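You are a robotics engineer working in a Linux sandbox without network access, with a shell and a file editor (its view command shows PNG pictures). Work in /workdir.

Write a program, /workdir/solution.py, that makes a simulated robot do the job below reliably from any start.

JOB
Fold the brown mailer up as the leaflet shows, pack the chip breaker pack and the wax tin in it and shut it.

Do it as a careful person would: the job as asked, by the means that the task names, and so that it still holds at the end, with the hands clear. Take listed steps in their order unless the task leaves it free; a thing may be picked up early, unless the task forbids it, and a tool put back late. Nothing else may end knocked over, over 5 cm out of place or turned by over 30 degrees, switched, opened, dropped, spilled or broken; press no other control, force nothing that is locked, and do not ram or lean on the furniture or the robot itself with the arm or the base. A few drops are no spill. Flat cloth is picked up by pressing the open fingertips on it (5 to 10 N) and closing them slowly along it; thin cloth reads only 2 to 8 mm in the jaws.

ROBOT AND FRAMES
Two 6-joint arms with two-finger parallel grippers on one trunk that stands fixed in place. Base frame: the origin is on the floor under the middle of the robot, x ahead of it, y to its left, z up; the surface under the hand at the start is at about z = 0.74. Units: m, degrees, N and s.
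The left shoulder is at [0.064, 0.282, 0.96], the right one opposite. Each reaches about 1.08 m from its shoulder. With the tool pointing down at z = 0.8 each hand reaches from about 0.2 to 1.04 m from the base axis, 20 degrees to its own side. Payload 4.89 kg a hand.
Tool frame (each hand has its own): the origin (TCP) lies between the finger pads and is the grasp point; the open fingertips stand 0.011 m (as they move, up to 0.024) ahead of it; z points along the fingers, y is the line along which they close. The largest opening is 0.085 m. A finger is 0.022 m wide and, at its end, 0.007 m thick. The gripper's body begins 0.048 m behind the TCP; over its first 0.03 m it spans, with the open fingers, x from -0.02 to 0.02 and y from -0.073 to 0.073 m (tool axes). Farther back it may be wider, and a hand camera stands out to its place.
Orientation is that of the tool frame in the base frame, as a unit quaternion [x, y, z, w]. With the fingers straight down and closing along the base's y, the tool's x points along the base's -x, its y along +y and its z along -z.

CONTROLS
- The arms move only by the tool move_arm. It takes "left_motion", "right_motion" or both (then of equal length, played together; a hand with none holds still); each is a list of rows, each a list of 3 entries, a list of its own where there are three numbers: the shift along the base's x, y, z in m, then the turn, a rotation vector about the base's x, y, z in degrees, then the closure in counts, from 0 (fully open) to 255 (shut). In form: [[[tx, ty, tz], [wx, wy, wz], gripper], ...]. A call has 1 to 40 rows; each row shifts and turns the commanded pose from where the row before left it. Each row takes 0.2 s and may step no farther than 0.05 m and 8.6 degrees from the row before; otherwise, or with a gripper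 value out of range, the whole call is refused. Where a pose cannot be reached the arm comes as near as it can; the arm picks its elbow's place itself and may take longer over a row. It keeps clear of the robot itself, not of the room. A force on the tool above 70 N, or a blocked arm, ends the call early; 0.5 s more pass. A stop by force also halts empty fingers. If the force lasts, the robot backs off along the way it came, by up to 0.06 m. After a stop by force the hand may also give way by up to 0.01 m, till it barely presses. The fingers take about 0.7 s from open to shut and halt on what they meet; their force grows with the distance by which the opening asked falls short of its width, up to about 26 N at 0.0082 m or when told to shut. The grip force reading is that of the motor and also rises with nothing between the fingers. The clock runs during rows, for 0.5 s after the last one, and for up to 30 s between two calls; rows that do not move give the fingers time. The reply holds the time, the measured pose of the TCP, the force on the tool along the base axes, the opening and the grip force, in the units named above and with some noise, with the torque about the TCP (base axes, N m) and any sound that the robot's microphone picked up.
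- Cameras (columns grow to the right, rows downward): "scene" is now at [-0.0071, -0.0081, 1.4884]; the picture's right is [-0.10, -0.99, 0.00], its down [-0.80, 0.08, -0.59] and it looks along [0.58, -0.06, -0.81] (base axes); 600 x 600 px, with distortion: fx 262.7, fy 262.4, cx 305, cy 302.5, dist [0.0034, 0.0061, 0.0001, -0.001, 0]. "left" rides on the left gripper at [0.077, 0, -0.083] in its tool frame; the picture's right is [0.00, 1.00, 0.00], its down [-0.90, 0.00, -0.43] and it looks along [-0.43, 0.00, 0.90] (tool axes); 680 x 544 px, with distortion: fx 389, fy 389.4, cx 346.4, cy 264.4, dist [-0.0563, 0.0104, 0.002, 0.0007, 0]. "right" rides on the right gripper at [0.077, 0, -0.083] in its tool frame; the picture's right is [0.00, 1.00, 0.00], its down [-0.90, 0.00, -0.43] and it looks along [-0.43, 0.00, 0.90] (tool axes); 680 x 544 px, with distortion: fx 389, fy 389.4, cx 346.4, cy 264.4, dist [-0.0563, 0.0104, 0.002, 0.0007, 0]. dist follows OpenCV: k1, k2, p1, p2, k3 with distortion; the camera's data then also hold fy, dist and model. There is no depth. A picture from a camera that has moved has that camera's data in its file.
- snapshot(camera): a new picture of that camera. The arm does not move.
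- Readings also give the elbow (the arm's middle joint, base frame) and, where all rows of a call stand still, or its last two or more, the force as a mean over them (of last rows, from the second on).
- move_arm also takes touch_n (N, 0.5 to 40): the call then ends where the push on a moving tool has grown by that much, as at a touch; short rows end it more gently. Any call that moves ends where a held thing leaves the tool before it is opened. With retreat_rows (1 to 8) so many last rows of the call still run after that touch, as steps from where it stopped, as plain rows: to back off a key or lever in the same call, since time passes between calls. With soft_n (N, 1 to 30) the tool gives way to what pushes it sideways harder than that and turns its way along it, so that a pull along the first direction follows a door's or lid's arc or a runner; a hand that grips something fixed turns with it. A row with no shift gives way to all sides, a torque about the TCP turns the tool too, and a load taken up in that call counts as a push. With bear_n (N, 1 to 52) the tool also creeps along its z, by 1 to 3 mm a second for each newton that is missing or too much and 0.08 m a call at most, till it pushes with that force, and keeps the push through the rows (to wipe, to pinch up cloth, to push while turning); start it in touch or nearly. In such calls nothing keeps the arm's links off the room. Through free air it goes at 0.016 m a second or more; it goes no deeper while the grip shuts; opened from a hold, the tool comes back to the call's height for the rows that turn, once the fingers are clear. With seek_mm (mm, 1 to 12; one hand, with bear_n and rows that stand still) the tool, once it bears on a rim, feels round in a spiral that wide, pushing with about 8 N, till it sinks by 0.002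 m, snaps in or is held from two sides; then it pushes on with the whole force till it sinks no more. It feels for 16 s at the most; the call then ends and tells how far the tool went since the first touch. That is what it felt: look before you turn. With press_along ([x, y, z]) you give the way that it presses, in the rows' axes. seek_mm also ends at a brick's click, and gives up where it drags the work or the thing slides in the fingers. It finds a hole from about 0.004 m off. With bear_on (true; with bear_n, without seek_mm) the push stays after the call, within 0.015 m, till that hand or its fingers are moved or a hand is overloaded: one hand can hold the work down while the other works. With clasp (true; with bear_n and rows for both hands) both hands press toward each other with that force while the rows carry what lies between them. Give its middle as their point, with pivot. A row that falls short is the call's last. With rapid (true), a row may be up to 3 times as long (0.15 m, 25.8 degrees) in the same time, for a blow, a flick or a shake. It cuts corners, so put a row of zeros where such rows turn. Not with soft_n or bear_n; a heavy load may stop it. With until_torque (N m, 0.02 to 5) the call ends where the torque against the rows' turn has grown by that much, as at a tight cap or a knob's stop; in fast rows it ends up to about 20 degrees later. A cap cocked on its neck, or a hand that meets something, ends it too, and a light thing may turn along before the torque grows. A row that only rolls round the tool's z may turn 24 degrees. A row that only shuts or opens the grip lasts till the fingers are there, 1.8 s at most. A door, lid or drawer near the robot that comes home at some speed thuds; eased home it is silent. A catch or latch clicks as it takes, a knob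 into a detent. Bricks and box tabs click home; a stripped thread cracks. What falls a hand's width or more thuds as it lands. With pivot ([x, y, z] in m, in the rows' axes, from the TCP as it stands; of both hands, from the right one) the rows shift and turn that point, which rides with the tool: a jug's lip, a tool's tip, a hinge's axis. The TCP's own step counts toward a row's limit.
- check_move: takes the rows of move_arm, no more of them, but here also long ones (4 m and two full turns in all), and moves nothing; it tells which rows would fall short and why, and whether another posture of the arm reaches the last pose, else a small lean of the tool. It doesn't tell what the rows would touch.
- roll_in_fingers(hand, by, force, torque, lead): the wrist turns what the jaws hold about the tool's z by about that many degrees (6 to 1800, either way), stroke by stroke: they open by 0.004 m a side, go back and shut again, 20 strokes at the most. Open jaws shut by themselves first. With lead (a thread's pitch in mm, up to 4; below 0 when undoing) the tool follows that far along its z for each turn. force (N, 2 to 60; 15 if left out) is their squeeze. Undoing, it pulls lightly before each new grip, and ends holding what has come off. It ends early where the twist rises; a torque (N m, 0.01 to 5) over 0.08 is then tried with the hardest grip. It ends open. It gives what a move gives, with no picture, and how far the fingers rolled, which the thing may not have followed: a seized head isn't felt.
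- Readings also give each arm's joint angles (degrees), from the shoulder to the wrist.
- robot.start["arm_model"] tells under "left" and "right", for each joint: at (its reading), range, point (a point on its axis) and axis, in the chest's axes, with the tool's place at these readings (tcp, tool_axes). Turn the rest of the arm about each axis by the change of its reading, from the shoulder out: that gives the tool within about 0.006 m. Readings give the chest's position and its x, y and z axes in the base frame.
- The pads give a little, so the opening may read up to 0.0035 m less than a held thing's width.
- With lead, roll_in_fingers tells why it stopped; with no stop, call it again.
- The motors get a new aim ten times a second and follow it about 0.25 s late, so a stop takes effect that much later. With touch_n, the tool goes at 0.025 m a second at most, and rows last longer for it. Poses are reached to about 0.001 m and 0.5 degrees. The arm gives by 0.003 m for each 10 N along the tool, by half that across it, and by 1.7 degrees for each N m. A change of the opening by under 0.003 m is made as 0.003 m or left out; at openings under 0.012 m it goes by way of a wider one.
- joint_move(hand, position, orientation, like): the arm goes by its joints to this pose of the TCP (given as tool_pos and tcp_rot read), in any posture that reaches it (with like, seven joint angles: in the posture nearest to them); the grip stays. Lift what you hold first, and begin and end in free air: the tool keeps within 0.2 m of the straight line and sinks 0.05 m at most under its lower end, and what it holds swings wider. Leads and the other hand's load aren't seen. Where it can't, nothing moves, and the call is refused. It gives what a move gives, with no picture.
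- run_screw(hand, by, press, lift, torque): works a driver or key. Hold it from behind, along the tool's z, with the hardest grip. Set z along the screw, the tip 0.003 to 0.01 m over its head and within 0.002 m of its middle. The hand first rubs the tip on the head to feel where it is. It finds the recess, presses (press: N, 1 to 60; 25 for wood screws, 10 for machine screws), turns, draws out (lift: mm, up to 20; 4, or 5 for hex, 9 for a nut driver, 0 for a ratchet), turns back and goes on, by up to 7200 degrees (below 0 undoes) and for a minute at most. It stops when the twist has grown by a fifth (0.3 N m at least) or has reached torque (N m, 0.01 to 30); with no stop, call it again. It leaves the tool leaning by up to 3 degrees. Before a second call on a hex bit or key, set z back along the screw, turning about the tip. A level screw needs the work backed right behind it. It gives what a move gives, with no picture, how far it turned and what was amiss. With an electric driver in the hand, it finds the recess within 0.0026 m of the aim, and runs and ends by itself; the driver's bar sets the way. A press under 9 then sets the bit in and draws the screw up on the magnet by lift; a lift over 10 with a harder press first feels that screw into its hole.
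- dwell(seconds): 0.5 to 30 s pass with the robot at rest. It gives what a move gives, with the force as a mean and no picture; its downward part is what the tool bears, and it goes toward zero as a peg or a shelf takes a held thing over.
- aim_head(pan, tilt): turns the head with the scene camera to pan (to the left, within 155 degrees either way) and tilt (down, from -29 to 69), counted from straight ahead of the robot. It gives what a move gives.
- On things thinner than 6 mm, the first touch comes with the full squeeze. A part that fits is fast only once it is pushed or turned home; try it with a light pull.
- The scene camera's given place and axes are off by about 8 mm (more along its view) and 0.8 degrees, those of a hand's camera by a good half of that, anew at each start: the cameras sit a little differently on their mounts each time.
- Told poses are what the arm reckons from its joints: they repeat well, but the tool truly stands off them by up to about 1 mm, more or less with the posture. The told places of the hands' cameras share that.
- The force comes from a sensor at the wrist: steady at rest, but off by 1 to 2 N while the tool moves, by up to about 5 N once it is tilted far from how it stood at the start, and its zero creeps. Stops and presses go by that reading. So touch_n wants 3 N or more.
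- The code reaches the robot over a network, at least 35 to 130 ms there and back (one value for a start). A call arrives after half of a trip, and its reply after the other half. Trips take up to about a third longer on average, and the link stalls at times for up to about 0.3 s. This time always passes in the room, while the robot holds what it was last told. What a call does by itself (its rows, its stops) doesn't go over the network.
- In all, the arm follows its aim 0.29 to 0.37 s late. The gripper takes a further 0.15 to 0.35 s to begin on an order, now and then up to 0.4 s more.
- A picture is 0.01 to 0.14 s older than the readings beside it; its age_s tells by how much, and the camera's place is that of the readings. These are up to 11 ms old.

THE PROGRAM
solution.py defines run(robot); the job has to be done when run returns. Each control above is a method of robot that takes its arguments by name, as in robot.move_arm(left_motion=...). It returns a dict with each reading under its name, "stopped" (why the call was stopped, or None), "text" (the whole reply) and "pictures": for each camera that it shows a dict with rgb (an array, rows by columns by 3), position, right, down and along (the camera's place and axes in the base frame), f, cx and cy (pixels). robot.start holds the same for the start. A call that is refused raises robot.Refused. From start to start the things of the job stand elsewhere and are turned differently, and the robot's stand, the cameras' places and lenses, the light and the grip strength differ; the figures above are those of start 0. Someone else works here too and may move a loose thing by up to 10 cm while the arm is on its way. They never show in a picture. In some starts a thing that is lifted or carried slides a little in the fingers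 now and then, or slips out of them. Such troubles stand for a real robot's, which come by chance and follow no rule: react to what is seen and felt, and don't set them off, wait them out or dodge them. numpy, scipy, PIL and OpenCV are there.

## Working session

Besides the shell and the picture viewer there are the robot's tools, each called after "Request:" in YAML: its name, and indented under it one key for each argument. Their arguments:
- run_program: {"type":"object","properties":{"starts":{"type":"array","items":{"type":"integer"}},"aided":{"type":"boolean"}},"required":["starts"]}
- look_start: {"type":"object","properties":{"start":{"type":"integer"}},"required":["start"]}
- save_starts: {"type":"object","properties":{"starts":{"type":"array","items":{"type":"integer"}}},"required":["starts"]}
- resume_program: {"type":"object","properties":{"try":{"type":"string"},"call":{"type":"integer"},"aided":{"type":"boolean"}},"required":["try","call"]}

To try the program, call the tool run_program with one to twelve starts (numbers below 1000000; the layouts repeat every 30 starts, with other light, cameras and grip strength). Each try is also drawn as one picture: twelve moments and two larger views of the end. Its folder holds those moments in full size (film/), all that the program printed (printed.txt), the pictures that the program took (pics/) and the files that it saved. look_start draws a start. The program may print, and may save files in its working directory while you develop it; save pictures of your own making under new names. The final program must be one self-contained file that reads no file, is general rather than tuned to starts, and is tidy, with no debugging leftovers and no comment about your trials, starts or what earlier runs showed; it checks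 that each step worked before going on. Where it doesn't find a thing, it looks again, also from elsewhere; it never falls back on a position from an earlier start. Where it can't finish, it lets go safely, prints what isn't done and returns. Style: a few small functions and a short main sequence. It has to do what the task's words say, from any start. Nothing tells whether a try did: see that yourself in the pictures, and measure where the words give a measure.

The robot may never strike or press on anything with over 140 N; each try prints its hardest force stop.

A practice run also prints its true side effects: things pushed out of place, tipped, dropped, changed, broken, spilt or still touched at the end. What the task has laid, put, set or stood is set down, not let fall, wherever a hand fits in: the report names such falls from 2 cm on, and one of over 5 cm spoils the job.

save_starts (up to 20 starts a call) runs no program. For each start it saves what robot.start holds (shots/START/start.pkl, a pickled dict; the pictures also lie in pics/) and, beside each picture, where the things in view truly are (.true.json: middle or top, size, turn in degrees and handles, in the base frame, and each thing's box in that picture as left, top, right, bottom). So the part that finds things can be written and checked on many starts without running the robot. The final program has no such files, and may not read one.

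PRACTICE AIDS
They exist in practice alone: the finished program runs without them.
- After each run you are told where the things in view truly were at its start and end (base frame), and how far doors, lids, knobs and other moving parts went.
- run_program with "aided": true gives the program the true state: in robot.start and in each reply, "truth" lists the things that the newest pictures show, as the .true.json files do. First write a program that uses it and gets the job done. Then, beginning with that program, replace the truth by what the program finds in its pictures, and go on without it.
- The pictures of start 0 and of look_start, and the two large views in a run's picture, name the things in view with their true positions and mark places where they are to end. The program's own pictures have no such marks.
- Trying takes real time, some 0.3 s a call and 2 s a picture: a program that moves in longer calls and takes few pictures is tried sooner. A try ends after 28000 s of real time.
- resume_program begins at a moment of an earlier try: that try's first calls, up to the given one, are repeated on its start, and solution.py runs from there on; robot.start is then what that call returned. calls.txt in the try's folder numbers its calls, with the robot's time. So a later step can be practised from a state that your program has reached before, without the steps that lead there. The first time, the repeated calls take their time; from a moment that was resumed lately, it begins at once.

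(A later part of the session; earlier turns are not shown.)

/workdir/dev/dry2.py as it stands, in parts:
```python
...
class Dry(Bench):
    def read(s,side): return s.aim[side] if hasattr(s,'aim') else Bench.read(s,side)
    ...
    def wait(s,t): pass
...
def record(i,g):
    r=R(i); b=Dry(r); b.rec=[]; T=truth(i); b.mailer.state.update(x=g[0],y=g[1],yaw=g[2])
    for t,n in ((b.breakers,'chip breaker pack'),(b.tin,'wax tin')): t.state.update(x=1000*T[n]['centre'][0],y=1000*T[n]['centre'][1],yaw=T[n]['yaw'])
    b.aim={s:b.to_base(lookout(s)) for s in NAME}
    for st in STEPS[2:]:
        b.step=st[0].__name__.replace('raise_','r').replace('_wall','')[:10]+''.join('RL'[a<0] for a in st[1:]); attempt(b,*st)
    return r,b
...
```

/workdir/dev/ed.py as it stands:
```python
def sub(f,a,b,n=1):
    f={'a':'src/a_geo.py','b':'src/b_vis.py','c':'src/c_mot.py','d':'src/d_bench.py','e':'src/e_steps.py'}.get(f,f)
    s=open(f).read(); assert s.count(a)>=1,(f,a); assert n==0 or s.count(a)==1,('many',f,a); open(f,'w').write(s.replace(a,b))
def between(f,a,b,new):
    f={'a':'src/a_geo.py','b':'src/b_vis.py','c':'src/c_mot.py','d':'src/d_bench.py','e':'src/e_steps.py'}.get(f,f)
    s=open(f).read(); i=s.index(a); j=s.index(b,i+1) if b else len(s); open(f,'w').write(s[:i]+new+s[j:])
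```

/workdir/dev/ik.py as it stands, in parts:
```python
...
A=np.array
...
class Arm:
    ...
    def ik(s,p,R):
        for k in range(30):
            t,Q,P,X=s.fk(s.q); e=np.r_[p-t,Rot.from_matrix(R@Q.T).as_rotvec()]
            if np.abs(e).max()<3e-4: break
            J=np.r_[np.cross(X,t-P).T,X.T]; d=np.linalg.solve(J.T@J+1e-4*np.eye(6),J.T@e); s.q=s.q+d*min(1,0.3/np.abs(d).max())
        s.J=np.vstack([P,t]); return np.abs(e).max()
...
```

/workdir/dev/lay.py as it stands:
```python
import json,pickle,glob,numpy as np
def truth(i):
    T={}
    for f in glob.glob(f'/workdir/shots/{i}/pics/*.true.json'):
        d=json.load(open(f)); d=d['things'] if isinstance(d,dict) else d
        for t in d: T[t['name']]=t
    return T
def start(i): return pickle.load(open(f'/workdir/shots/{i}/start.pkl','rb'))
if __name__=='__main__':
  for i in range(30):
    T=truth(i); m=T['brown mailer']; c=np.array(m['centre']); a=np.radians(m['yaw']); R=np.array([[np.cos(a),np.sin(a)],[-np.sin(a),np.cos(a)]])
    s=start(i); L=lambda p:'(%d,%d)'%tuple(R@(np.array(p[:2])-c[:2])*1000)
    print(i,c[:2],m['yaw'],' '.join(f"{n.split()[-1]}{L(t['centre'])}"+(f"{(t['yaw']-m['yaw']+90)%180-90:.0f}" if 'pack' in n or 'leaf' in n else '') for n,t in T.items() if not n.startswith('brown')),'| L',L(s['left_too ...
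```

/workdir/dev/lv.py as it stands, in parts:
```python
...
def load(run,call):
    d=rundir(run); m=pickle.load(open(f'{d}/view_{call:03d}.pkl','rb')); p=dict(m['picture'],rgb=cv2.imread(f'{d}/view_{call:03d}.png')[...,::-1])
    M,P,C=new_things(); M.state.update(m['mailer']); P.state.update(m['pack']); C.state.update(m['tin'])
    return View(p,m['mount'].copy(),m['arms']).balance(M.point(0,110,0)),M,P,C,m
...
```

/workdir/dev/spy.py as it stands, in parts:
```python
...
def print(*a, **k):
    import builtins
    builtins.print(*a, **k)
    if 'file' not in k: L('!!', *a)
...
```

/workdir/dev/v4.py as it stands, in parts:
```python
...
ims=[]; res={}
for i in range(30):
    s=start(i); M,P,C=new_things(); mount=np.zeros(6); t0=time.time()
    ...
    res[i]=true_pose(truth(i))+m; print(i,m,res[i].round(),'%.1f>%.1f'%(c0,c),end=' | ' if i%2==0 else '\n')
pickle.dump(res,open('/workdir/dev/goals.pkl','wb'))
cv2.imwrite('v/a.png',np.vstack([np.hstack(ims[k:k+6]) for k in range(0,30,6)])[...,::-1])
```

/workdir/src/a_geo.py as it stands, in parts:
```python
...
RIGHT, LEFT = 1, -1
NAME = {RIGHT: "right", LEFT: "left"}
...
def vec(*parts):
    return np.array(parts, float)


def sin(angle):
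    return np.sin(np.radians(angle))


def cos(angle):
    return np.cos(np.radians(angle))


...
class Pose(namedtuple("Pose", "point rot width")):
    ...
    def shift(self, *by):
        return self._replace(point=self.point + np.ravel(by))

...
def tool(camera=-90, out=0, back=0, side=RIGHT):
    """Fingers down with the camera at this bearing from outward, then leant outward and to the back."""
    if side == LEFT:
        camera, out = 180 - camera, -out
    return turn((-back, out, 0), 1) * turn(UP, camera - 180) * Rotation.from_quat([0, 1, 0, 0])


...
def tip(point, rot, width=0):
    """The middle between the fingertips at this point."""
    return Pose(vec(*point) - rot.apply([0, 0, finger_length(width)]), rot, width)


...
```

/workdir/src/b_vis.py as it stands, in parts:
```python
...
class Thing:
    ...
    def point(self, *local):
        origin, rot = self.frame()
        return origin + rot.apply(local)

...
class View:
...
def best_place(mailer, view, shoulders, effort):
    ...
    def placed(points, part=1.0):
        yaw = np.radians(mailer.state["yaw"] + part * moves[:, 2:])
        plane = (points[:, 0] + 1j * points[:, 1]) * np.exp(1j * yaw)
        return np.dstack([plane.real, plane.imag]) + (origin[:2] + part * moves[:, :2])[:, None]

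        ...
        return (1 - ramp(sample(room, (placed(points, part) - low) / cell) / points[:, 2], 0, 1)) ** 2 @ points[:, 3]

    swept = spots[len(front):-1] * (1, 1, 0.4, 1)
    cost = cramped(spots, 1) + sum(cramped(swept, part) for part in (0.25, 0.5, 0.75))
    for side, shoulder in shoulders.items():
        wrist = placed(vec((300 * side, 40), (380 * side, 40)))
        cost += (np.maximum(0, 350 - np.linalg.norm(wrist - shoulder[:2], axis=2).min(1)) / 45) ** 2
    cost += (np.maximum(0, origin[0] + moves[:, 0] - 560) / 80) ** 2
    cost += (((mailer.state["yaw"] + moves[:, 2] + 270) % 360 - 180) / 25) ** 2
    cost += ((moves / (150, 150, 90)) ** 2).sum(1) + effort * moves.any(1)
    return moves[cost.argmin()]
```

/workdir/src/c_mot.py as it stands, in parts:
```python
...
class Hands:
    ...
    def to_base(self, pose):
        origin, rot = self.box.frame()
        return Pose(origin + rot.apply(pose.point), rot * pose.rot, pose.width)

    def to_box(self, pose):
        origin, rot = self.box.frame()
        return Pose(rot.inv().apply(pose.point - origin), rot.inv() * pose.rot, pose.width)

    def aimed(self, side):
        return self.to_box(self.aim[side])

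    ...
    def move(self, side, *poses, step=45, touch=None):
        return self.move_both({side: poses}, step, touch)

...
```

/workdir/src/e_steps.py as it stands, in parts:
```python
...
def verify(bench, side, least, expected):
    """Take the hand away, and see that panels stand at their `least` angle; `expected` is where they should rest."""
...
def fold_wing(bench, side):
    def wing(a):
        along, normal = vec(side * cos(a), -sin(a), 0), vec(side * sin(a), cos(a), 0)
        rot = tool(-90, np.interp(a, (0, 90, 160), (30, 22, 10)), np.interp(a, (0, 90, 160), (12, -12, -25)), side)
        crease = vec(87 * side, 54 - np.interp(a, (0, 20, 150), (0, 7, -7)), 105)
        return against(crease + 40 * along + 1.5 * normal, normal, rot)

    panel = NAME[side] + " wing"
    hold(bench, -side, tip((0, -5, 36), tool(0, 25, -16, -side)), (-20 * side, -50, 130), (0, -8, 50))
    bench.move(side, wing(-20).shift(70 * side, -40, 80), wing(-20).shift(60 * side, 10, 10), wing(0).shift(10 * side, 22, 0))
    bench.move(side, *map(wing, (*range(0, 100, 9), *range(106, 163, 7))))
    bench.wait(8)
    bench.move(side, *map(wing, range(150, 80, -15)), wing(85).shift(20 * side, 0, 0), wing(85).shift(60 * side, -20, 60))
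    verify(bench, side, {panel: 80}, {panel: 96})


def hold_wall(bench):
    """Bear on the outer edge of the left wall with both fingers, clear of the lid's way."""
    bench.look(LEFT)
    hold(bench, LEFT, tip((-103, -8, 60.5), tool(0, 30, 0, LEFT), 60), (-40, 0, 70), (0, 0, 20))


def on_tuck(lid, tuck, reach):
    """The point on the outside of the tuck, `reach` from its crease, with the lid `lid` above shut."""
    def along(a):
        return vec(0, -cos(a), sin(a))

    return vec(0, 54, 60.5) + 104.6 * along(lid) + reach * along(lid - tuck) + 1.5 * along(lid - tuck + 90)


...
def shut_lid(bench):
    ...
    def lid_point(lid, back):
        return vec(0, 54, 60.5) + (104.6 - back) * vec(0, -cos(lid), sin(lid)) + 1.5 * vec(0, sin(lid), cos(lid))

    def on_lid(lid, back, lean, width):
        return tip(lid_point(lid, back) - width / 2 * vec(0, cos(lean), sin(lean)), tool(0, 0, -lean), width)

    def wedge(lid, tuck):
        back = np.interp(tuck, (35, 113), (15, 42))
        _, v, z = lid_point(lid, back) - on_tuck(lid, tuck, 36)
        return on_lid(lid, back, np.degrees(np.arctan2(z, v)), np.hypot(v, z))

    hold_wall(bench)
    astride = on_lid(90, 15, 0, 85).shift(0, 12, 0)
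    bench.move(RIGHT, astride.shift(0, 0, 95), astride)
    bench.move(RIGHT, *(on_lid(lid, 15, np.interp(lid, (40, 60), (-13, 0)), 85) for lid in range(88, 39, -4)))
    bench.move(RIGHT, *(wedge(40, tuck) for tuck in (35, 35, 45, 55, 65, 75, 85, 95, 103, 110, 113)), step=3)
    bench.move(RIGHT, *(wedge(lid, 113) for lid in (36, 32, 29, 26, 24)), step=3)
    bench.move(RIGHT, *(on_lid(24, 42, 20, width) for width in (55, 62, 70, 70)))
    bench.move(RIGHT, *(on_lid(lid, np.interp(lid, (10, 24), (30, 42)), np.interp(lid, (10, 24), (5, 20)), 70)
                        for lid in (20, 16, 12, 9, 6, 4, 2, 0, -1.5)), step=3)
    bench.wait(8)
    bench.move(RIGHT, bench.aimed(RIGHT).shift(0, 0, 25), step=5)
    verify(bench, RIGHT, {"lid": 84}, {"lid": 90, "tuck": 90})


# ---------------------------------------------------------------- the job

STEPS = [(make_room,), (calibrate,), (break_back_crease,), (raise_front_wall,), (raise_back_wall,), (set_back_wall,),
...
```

View /workdir/runs/045_start0/film.png

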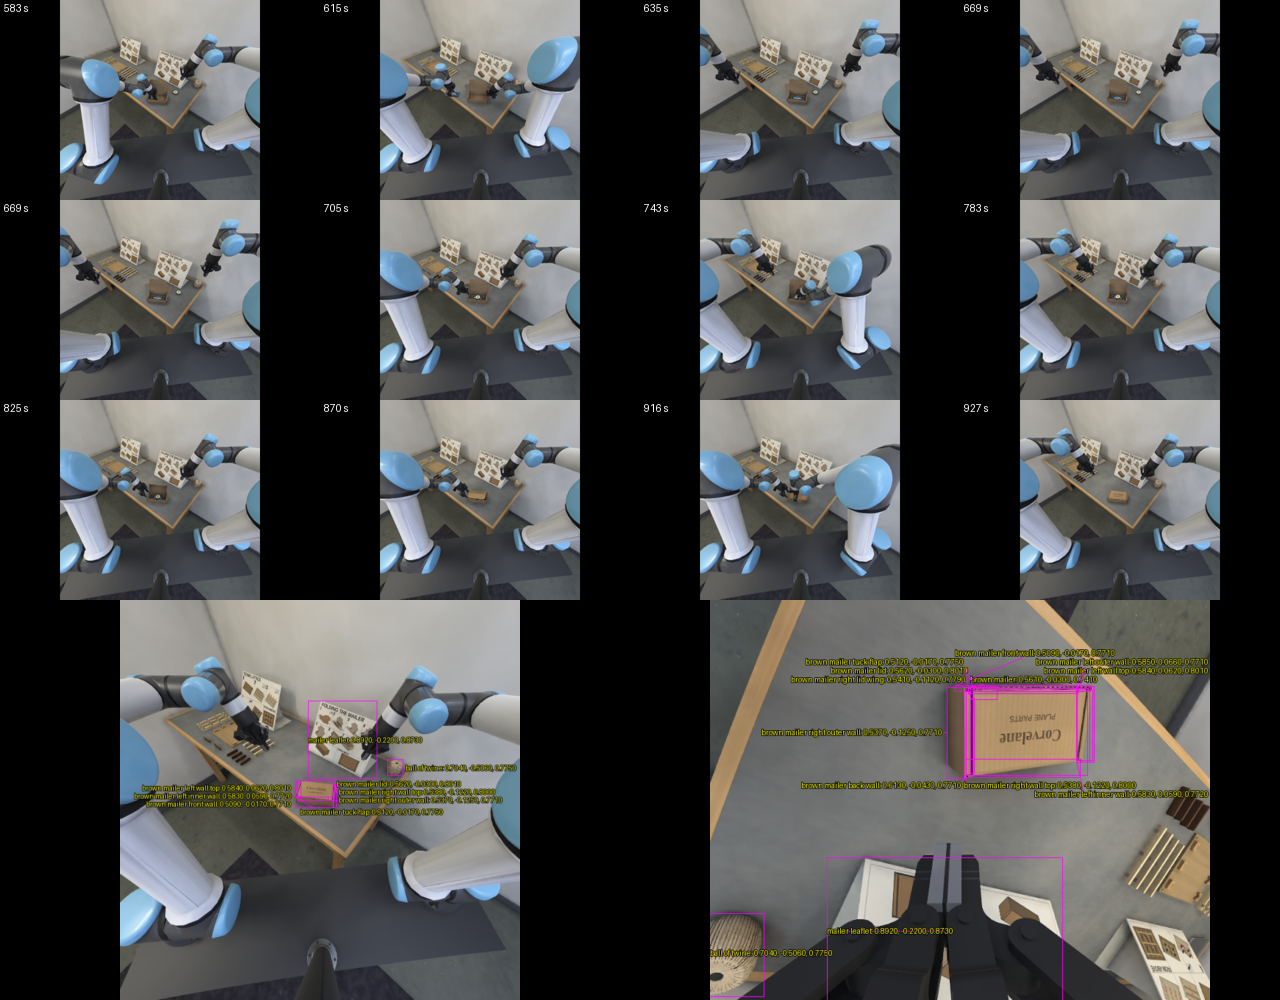

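```bash
cd /workdir; python3 - <<'E'
exec(open('dev/ed.py').read())
between('e','    def wedge(lid, tuck):','# ---------------------------------------------------------------- the job','''    def wedge(lid, tuck):
        back = np.interp(tuck, (35, 113), (15, 42))
        _, v, z = lid_point(lid, back) - on_tuck(lid, tuck, 36)
        return on_lid(lid, back, np.degrees(np.arctan2(z, v)), np.hypot(v, z))

    def home(lid):
        back, lean = np.interp(lid, (0, 24), (36, 42)), np.interp(lid, (0, 24), (-4, 26))
        return on_lid(lid, back, lean, wedge(24, 117).width)

    hold_wall(bench)
    astride = on_lid(90, 15, 0, 85).shift(0, 12, 0)
    bench.move(RIGHT, astride.shift(0, 0, 95), astride)
    bench.move(RIGHT, *(on_lid(lid, 15, np.interp(lid, (40, 60), (-13, 0)), 85) for lid in range(88, 39, -4)))
    bench.move(RIGHT, *(wedge(40, tuck) for tuck in (35, 35, 45, 55, 65, 75, 85, 95, 103, 110, 117)), step=3)
    bench.move(RIGHT, *(wedge(lid, 117) for lid in (36, 32, 28, 24)), *map(home, (*range(22, -1, -2), -3)), step=3)
    bench.wait(8)
    bench.move(RIGHT, bench.aimed(RIGHT).shift(0, 0, 25), step=5)
    verify(bench, RIGHT, {"lid": 84, "left wing": 60, "right wing": 60}, {"lid": 90, "tuck": 90})


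''')
sub('e','verify(bench, side, {panel: 80}, {panel: 96})','verify(bench, side, {panel: 86}, {panel: 96})')
E
cat > dev/reach.py <<'E'
import sys; sys.argv=sys.argv[:1]
exec(open('/workdir/dev/dry2.py').read())
r,b=record(1,(450,0,-90)); P={s:[] for s in NAME}; last={}
for step,d,line in b.rec:
    for s,p in d.items():
        if last.get(s) is p: continue
        last[s]=p; q=b.to_box(p)
        if step.startswith('pack') and abs(q.point[0])>120 and q.point[2]<270: continue
        if not P[s] or np.linalg.norm(q.point-P[s][-1][1].point)>35 or (q.rot*P[s][-1][1].rot.inv()).magnitude()>0.15: P[s].append((f'{step}+{line}',q))
print({s:len(P[s]) for s in P})
def elbow(s,p):
    "analytic elbow angle of the UR-like arm"
    z=p.rot.apply([0,0,1]); w=(p.point-z*142.1)-vec(60,-420*s,960); d=137.5*1.0
    h=np.hypot(*w[:2]); az=np.arctan2(w[1],w[0])-s*np.arcsin(min(1,d/h)); f=vec(np.cos(az),np.sin(az),0); n=vec(-f[1],f[0],0)
    j5=np.cross(n,z); j5/=np.linalg.norm(j5); w=w-n*(w@n)
    c=[w-0*f+k*j5*100 for k in (1,-1)]
    return c
def worst(s,g):
    b.mailer.state.update(x=g[0],y=g[1],yaw=g[2]); A=Arm(r.start,NAME[s]); out={}
    for k,q in P[s]:
        p=b.to_base(q); q0=A.q.copy(); e=A.ik(p.point/1000,p.rot.as_matrix()); el=np.degrees(A.q[2])
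        if e>0.002: A.q=q0; el=170 if el>90 else 0
        out[k]=(max(out.get(k,(0,180))[0],el),min(out.get(k,(0,180))[1],el))
    return out
for g in [(400,0,-90),(400,-80,-90),(400,-80,-110),(400,0,-110),(400,-80,-70),(400,0,-70),(400,80,-90),(400,80,-70),(400,80,-110),(350,0,-90),(640,0,-90),(640,0,-110),(640,0,-70)]:
    for s in NAME:
        o=worst(s,g); hi=sorted(o.items(),key=lambda kv:-kv[1][0])[:4]; lo=sorted(o.items(),key=lambda kv:kv[1][1])[:2]
        print(g,NAME[s][0],' '.join(f'{k}:{v[0]:.0f}' for k,v in hi if v[0]>150),'|',' '.join(f'{k}:{v[1]:.0f}' for k,v in lo if v[1]<35))
E
time python3 dev/reach.py
```

```text
{1: 314, -1: 270}
(400, 0, -90) r fold_earsR+17:153 fold_earsR+18:151 | 
(400, 0, -90) l fold_earsL+17:153 fold_earsL+18:151 set_back+9:151 | 
(400, -80, -90) r fold_earsR+17:160 fold_earsR+18:159 fold_earsR+20:153 | 
(400, -80, -90) l  | 
(400, -80, -110) r rsideR+18:169 lock_sideR+22:169 lock_sideR+20:165 lock_sideR+21:165 | 
(400, -80, -110) l  | 
(400, 0, -110) r rsideR+18:168 lock_sideR+22:168 lock_sideR+21:167 lock_sideR+20:164 | 
(400, 0, -110) l  | 
(400, -80, -70) r fold_earsR+17:151 | 
(400, -80, -70) l rsideL+18:161 lock_sideL+21:160 lock_sideL+20:158 lock_sideL+22:158 | 
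(400, 0, -70) r  | 
(400, 0, -70) l lock_sideL+22:168 rsideL+18:168 lock_sideL+21:167 set_back+8:165 | 
(400, 80, -90) r  | 
(400, 80, -90) l fold_earsL+17:160 fold_earsL+18:159 fold_earsL+20:153 set_back+9:152 | 
(400, 80, -70) r  | 
(400, 80, -70) l set_back+9:171 rsideL+18:169 lock_sideL+22:169 set_back+8:168 | 
(400, 80, -110) r rsideR+18:161 lock_sideR+21:160 lock_sideR+20:158 lock_sideR+22:158 | 
(400, 80, -110) l fold_earsL+17:151 | 
(350, 0, -90) r fold_earsR+17:158 fold_earsR+18:157 rsideR+18:156 lock_sideR+22:156 | 
(350, 0, -90) l set_back+9:158 fold_earsL+17:158 fold_earsL+18:157 set_back+8:157 | 
(640, 0, -90) r  | rback+8:19 set_back+10:23
(640, 0, -90) l  | 
(640, 0, -110) r  | 
(640, 0, -110) l  | 
(640, 0, -70) r  | rback+8:0 rback+9:0
(640, 0, -70) l  | 
real	0m9.230s
user	0m9.093s
sys	0m0.129s
```

```bash
cd /workdir; cat > dev/reach2.py <<'E'
src=open('/workdir/dev/reach.py').read(); exec(src[:src.index('for g in [')])
import itertools
rng=np.random.default_rng(0); D=[]
for k in range(260):
    g=(rng.uniform(330,520),rng.uniform(-130,130),rng.uniform(-122,-58))
    D.append((g,{s:max(((v[0],k) for k,v in worst(s,g).items())) for s in NAME}))
F=[]
for k in range(70):
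    g=(rng.uniform(560,690),rng.uniform(-130,130),rng.uniform(-122,-58))
    F.append((g,{s:min(((v[1],k) for k,v in worst(s,g).items())) for s in NAME}))
pickle.dump((D,F),open('/workdir/dev/reach.pkl','wb'))
E
time python3 dev/reach2.py; cat > dev/reach3.py <<'E'
import pickle,numpy as np
from scipy.optimize import minimize
D,F=pickle.load(open('/workdir/dev/reach.pkl','rb'))
X=[(g,s,w[s][0]) for g,w in D for s in (1,-1) if 146<w[s][0]<167]
G=np.array([x[0] for x in X]); S=np.array([x[1] for x in X]); E=np.array([x[2] for x in X])
def dist(u,v):
    p=(u*S+1j*v)*np.exp(1j*np.radians(G[:,2]))+G[:,0]+1j*G[:,1]; return np.abs(p-(60-420j*S))
def model(q): return np.minimum(dist(q[0],q[1])+q[2],dist(q[3],q[4])+q[5])
def loss(q): return np.mean((160-(model(q)-300)*q[6]-E)**2)
r=minimize(loss,[380,0,0,200,-50,0,.15],method='Nelder-Mead',options=dict(maxiter=8000,maxfev=8000)); print(r.x.round(2),r.fun**.5)
def loss2(q): return loss([q[0],q[1],q[2],q[3],q[4],q[2],q[5]])
r=minimize(loss2,[380,0,0,200,-50,.15],method='Nelder-Mead',options=dict(maxiter=8000,maxfev=8000)); print(r.x.round(2),r.fun**.5)
for g,w in sorted(F,key=lambda f:f[0][0]):
    if min(w[1][0],w[-1][0])<15: print(np.round(g),w)
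E
python3 dev/reach3.py
```

```text
{1: 314, -1: 270}
[ 3.4460e+02  8.1900e+00  9.5000e+00  1.8699e+02 -7.7660e+01 -3.0700e+00
  1.5000e-01] 0.592611337648225
[ 3.2143e+02  2.6840e+01 -1.8960e+01  1.8111e+02 -6.2130e+01  1.5000e-01] 0.661382891640673
[570.  48. -71.] {1: (np.float64(-0.0015398700164548293), 'rback+8'), -1: (np.float64(97.03278287231389), 'break_back+8')}
[582.  84. -78.] {1: (np.float64(-0.0015398512112052931), 'set_back+11'), -1: (np.float64(92.53950942536633), 'break_back+8')}
[584.  -8. -59.] {1: (0, 'rback+8'), -1: (np.float64(89.92888151108356), 'pack_break+1')}
[593.  84. -81.] {1: (0, 'rback+8'), -1: (np.float64(89.23392344614702), 'break_back+8')}
[598. 121. -81.] {1: (0, 'rback+8'), -1: (np.float64(90.16685544347628), 'break_back+8')}
[602.  18. -80.] {1: (np.float64(12.295006089449894), 'rback+8'), -1: (np.float64(83.32916858991864), 'break_back+8')}
[604.  69. -73.] {1: (np.float64(-0.0015386886753473513), 'set_back+11'), -1: (np.float64(90.82203328601076), 'break_back+8')}
[604.  40. -62.] {1: (0, 'rback+8'), -1: (np.float64(93.09975088542134), 'pack_break+1')}
[ 606. -127.  -62.] {1: (np.float64(14.905331077621904), 'rback+8'), -1: (np.float64(68.90585777118181), 'pack_break+1')}
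[608.  89. -90.] {1: (np.float64(14.667290138470849), 'rback+8'), -1: (np.float64(81.2865282812049), 'break_back+8')}
[609.  55. -77.] {1: (0, 'rback+8'), -1: (np.float64(86.90976797077624), 'break_back+8')}
[617. 129. -67.] {1: (0, 'rback+8'), -1: (np.float64(94.75221709099601), 'break_back+8')}
[ 619. -118.  -70.] {1: (np.float64(14.510687656077346), 'rback+8'), -1: (np.float64(69.21376293516255), 'pack_break+1')}
[622.  21. -73.] {1: (0, 'rback+8'), -1: (np.float64(84.51312700667195), 'break_back+8')}
[627.   4. -65.] {1: (0, 'rback+8'), -1: (np.float64(85.59846156610303), 'pack_break+1')}
[632.  71. -76.] {1: (np.float64(-111.49069559658408), 'fold_earsR+17'), -1: (np.float64(83.36709749468436), 'break_back+8')}
[633. -80. -73.] {1: (0, 'rback+8'), -1: (np.float64(72.68123664750944), 'break_back+8')}
[641. -80. -78.] {1: (0, 'rback+8'), -1: (np.float64(67.50815017442054), 'break_back+8')}
[ 641. -110.  -73.] {1: (0, 'rback+8'), -1: (np.float64(67.11031979654304), 'pack_break+1')}
[649.  89. -85.] {1: (0, 'rback+8'), -1: (np.float64(75.54306701475808), 'break_back+8')}
[649. -35. -64.] {1: (0, 'rback+8'), -1: (np.float64(76.64810591580027), 'pack_break+1')}
[652. -13. -71.] {1: (np.float64(-110.87934675317564), 'fold_earsR+17'), -1: (np.float64(77.07324008879047), 'break_back+8')}
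[652.  47. -73.] {1: (0, 'rback+8'), -1: (np.float64(80.20968766034231), 'break_back+8')}
[656.   8. -70.] {1: (0, 'rback+8'), -1: (np.float64(78.60257570071835), 'break_back+8')}
[660. -45. -67.] {1: (np.float64(-110.25204304804612), 'shut_lid+22'), -1: (np.float64(73.6492141231885), 'pack_break+1')}
[669. -29. -70.] {1: (0, 'rback+8'), -1: (np.float64(72.43058856114536), 'break_back+8')}
[ 670. -129.  -79.] {1: (0, 'rback+8'), -1: (np.float64(52.50304871298972), 'break_back+8')}
[675.  20. -95.] {1: (0, 'rback+8'), -1: (np.float64(56.749542223177436), 'break_back+8')}
[675.  99. -87.] {1: (0, 'rback+8'), -1: (np.float64(68.93659989942223), 'break_back+8')}
[676.  94. -88.] {1: (0, 'rback+8'), -1: (np.float64(67.62397100399009), 'break_back+8')}
[ 676.  -71. -120.] {1: (np.float64(57.80257180790542), 'set_back+11'), -1: (0, 'break_back+8')}
[678.  66. -90.] {1: (0, 'rback+8'), -1: (np.float64(63.51454180697905), 'break_back+8')}
[678. -53. -95.] {1: (np.float64(13.346655742632361), 'rback+8'), -1: (np.float64(46.977864811431104), 'break_back+8')}
[678. -25. -70.] {1: (0, 'rback+8'), -1: (np.float64(71.12102098443815), 'break_back+8')}
[682. -39. -94.] {1: (np.float64(-119.26200712805695), 'fold_earsR+17'), -1: (np.float64(47.92331362346849), 'break_back+8')}
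[682.  13. -63.] {1: (np.float64(-52.288611740458144), 'rback+9'), -1: (np.float64(77.17489881462856), 'pack_break+1')}
real	3m15.675s
user	3m15.703s
sys	0m0.092s
```

```bash
cd /workdir; python3 - <<'E'
exec(open('dev/ed.py').read())
between('b','        wrist = placed(','    cost += (((mailer','''        reach = np.linalg.norm(placed(vec((321 * side, 27), (181 * side, -62), (117 * side, 260))) - shoulder[:2], axis=2)
        cost += (np.maximum(0, 348 - reach.min(1)) / 10) ** 2 + (np.maximum(0, reach.max(1) - 865) / 14) ** 2
''')
E
cat dev/vt.py | head -20; python3 dev/v4.py; python3 - <<'E'
import pickle,numpy as np
g=pickle.load(open('/workdir/dev/goals.pkl','rb')); out=[]
for i,(x,y,a) in g.items():
    d=lambda u,v,s:abs((u*s+1j*v)*np.exp(1j*np.radians(a))+x+1j*y-(60-420j*s))
    e=max(160-.15*(min(d(321,27,s),d(181,-62,s))-319) for s in (1,-1)); f=d(117,260,1)
    if e>156 or f>870: out.append(f'{i}:elbow{e:.0f},far{f:.0f}')
print(out)
E
```

```text
import sys,time,pickle; sys.path[:0]=['/workdir/dev']
for f in ('a_geo','b_vis'): exec(open(f'/workdir/src/{f}.py').read())
from lay import truth,start
np.set_printoptions(precision=2,suppress=True,linewidth=200)
def new_things():
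    return (Thing("mailer",mailer_panels(),3,brown),Item("pack",both_halves([(67.5,-27.5),(67.5,27.5)]),16,navy,8),Item("tin",[(27*cos(a),27*sin(a)) for a in range(0,360,20)],17,green_rimmed,5))
def hand_poses(r): return [Pose(1000*vec(*r[n+'_tool_pos']),Rotation.from_quat(r[n+'_tcp_rot']),1000*r[n+'_opening']) for n in NAME.values()]
def draw(thing,view,sc=1):
    im=np.uint8(np.clip(view.rgb*110,0,255)); im[view.open==0,2]=120; im=cv2.resize(im,None,fx=sc,fy=sc,interpolation=cv2.INTER_CUBIC)
    px=view.project(thing.corners()); w,n=outline_points(thing,view,px)
    if len(w):
        e=edge_offsets(thing,view,w@px,n,3)
        for p,x in zip(w@px,e): cv2.circle(im,tuple(np.int32((p+.5)*sc)),1,(0,255,0) if abs(x)<1 else (255,255,0) if abs(x)<2 else (255,0,0),-1)
    return im
def true_pose(T):
    "flat blank pose from many panel centres/pivots"
    T={t['name']:t for t in T} if isinstance(T,list) else T; m=T['brown mailer']
    loc={'front wall':(0,-54),'back wall':(0,54),'left outer wall':(-98.3,0),'right outer wall':(98.3,0)}
    for k,q in (('wall top',157.4),('inner wall',164.1)):
        for s,n in NAME.items():
0 [-10. -10.   0.] [ 541.  -18. -103.] 2.7>2.1 | 1 [ 10. -40.   9.] [412. -59. -79.] 2.1>1.7
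2 [ 20.   0. -24.] [415. -14. -89.] 69.3>1.1 | 3 [-20. -10.  18.] [ 416. -100.  -83.] 4.7>1.2
4 [ 30. 100. -39.] [ 387.  110. -147.] 114.6>17.0 | 5 [ 60.  80. -45.] [ 375.  147. -113.] 286.4>10.7
6 [0. 0. 0.] [466.  53. -73.] 0.9>0.9 | 7 [-10.  10.   9.] [361.  -7. -91.] 22.5>3.5
8 [ 10. -10.   9.] [493.  14. -87.] 2.0>1.0 | 9 [0. 0. 0.] [ 559.   63. -118.] 2.5>2.5
10 [ 20.  10. -15.] [572. -29. -89.] 2.5>1.1 | 11 [ 50. -10.  45.] [375. -71. -78.] 452.7>5.3
12 [ 30. -30.   6.] [395.  46. -93.] 10.3>1.1 | 13 [ 10.  20. -21.] [406. 110. -99.] 29.2>2.2
14 [ 10.  50. -27.] [412. -87. -86.] 2.2>1.3 | 15 [-20.   0.  -3.] [380.  -5. -91.] 1.3>1.0
16 [  0. -20.   3.] [367.   1. -90.] 4.9>4.1 | 17 [60. 10. 18.] [377.   5. -91.] 253.0>3.4
18 [ 20. -40. -42.] [364.  48. -95.] 506.2>17.5 | 19 [0. 0. 0.] [459. -37. -75.] 1.1>1.1
20 [10. 10. 12.] [353.  -6. -90.] 85.1>8.9 | 21 [0. 0. 0.] [471.  57. -78.] 0.6>0.6
22 [10.  0. 12.] [449. -73. -89.] 2.7>1.0 | 23 [ 30. -20. -12.] [399.  40. -90.] 46.9>1.1
24 [ 20. -90. -39.] [420. 105. -96.] 239.1>2.2 | 25 [10. 10. 12.] [383. -20. -93.] 43.9>1.0
26 [0. 0. 0.] [463.  83. -86.] 0.4>0.4 | 27 [-10. -60.  12.] [587.   2. -96.] 6.5>2.5
28 [ -50. -110.   21.] [ 608. -101.  -77.] 29.5>7.0 | 29 [ 20.  10. -12.] [457. -28. -89.] 2.5>1.0
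['3:elbow156,far672', '4:elbow157,far447', '5:elbow157,far621', '6:elbow156,far815', '7:elbow158,far632', '11:elbow159,far660', '12:elbow157,far677', '13:elbow157,far694', '14:elbow157,far663', '16:elbow157,far642', '18:elbow160,far645', '20:elbow159,far628', '23:elbow157,far690', '24:elbow156,far717', '25:elbow157,far636']
```

View /workdir/v/a.png

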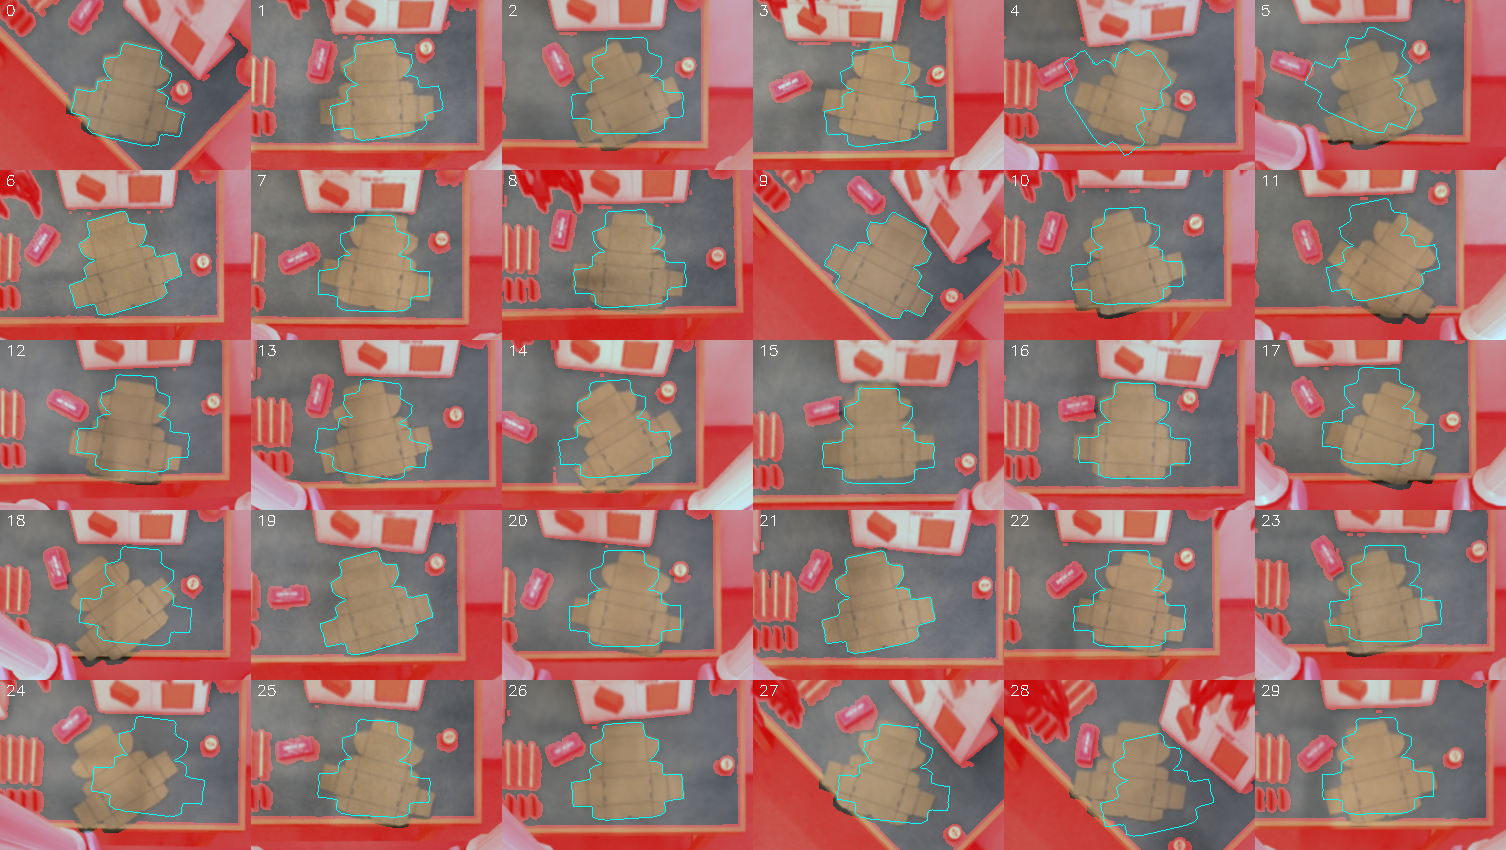

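```bash
cd /workdir; python3 - <<'E'
exec(open('dev/ed.py').read())
sub('b','(np.maximum(0, 348 - reach.min(1)) / 10) ** 2','(np.maximum(0, 348 - reach.min(1)) / 14) ** 2')
sub('b','% 360 - 180) / 25) ** 2','% 360 - 180) / 20) ** 2')
s=open('dev/v4.py').read()
s=s.replace('for i in range(30):','ids=[int(a) for a in sys.argv[1:]] or range(30)\nfor i in ids:').replace("pickle.dump(res,","if len(ids)==30: pickle.dump(res,")
s=s.replace("cv2.imwrite('v/a.png',np.vstack([np.hstack(ims[k:k+6]) for k in range(0,30,6)])[...,::-1])","cv2.imwrite('v/a.png',(np.vstack([np.hstack(ims[k:k+6]) for k in range(0,30,6)]) if len(ids)==30 else cv2.resize(np.hstack([i[:,30:-30] for i in ims]),None,fx=2.5,fy=2.5))[...,::-1])")
open('dev/v4.py','w').write(s)
E
python3 dev/v4.py 4 5 18; python3 - <<'E'
import sys; sys.path[:0]=['/workdir/dev']
from lay import truth
for i in (4,5,18): print(truth(i).get('mailer leaflet'))
E
```

```text
4 [ 30. 100. -39.] [ 387.  110. -147.] 60.0>19.4 | 5 [ 60.  80. -45.] [ 375.  147. -113.] 148.0>10.5
18 [ 20. -40. -39.] [364.  48. -92.] 261.6>10.5 | {'name': 'mailer leaflet', 'centre': [0.736, -0.025, 0.873], 'size': [0.42, 0.193, 0.265], 'yaw': -83.0, 'tilt': 0, 'foot_top_z': [0.74, 1.005], 'box': [-8, 165, 248, 555]}
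None
{'name': 'mailer leaflet', 'centre': [0.755, 0.072, 0.873], 'size': [0.42, 0.193, 0.265], 'yaw': -90.0, 'tilt': 0, 'foot_top_z': [0.74, 1.005], 'box': [-9, 265, 248, 552]}
```

View /workdir/v/a.png

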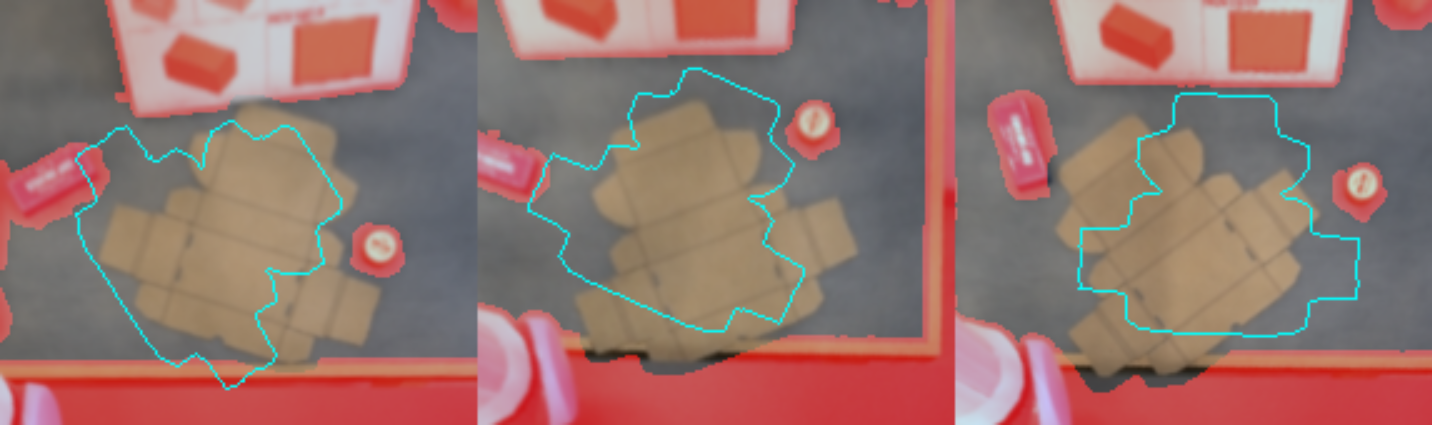

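```bash
cd /workdir; cat > dev/reach4.py <<'E'
src=open('/workdir/dev/reach.py').read(); exec(src[:src.index('for g in [')])
from scipy.optimize import minimize
for s in P: P[s]=[x for x in P[s] if x[0].startswith(('break','rfront','rback','set_back'))]+[('slide',tip((146*s,0,3),tool(-90,6,0,s)))]
rng=np.random.default_rng(0); D=[]
for k in range(200):
    g=(rng.uniform(310,450),rng.uniform(-130,130),rng.uniform(-122,-58))
    D.append((g,{s:max(((v[0],k) for k,v in worst(s,g).items())) for s in NAME}))
import collections
for s in NAME:
    X=[(g,w[s][0],w[s][1]) for g,w in D if 146<w[s][0]<167]; print(s,collections.Counter(x[2] for x in X))
    G=np.array([x[0] for x in X]); E=np.array([x[1] for x in X])
    def dist(u,v): return np.abs((u*s+1j*v)*np.exp(1j*np.radians(G[:,2]))+G[:,0]+1j*G[:,1]-(60-420j*s))
    loss=lambda q:np.mean((160-(np.minimum(dist(*q[:2]),dist(*q[2:]))-319)*.15-E)**2)
    r=minimize(loss,[280,0,100,-100],method='Nelder-Mead',options=dict(maxiter=4000)); print(r.x.round(),r.fun**.5)
E
time python3 dev/reach4.py
```

```text
{1: 314, -1: 270}
1 Counter({'slide': 35, 'break_back+3': 18, 'rback+9': 2, 'rback+11': 1})
[138.  35.   2. -96.] 0.39732771828920005
-1 Counter({'set_back+9': 61, 'set_back+8': 15, 'rback+7': 7})
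[287.  16. 279. 239.] 1.56999619243103
real	0m49.277s
user	0m49.057s
sys	0m0.192s
```

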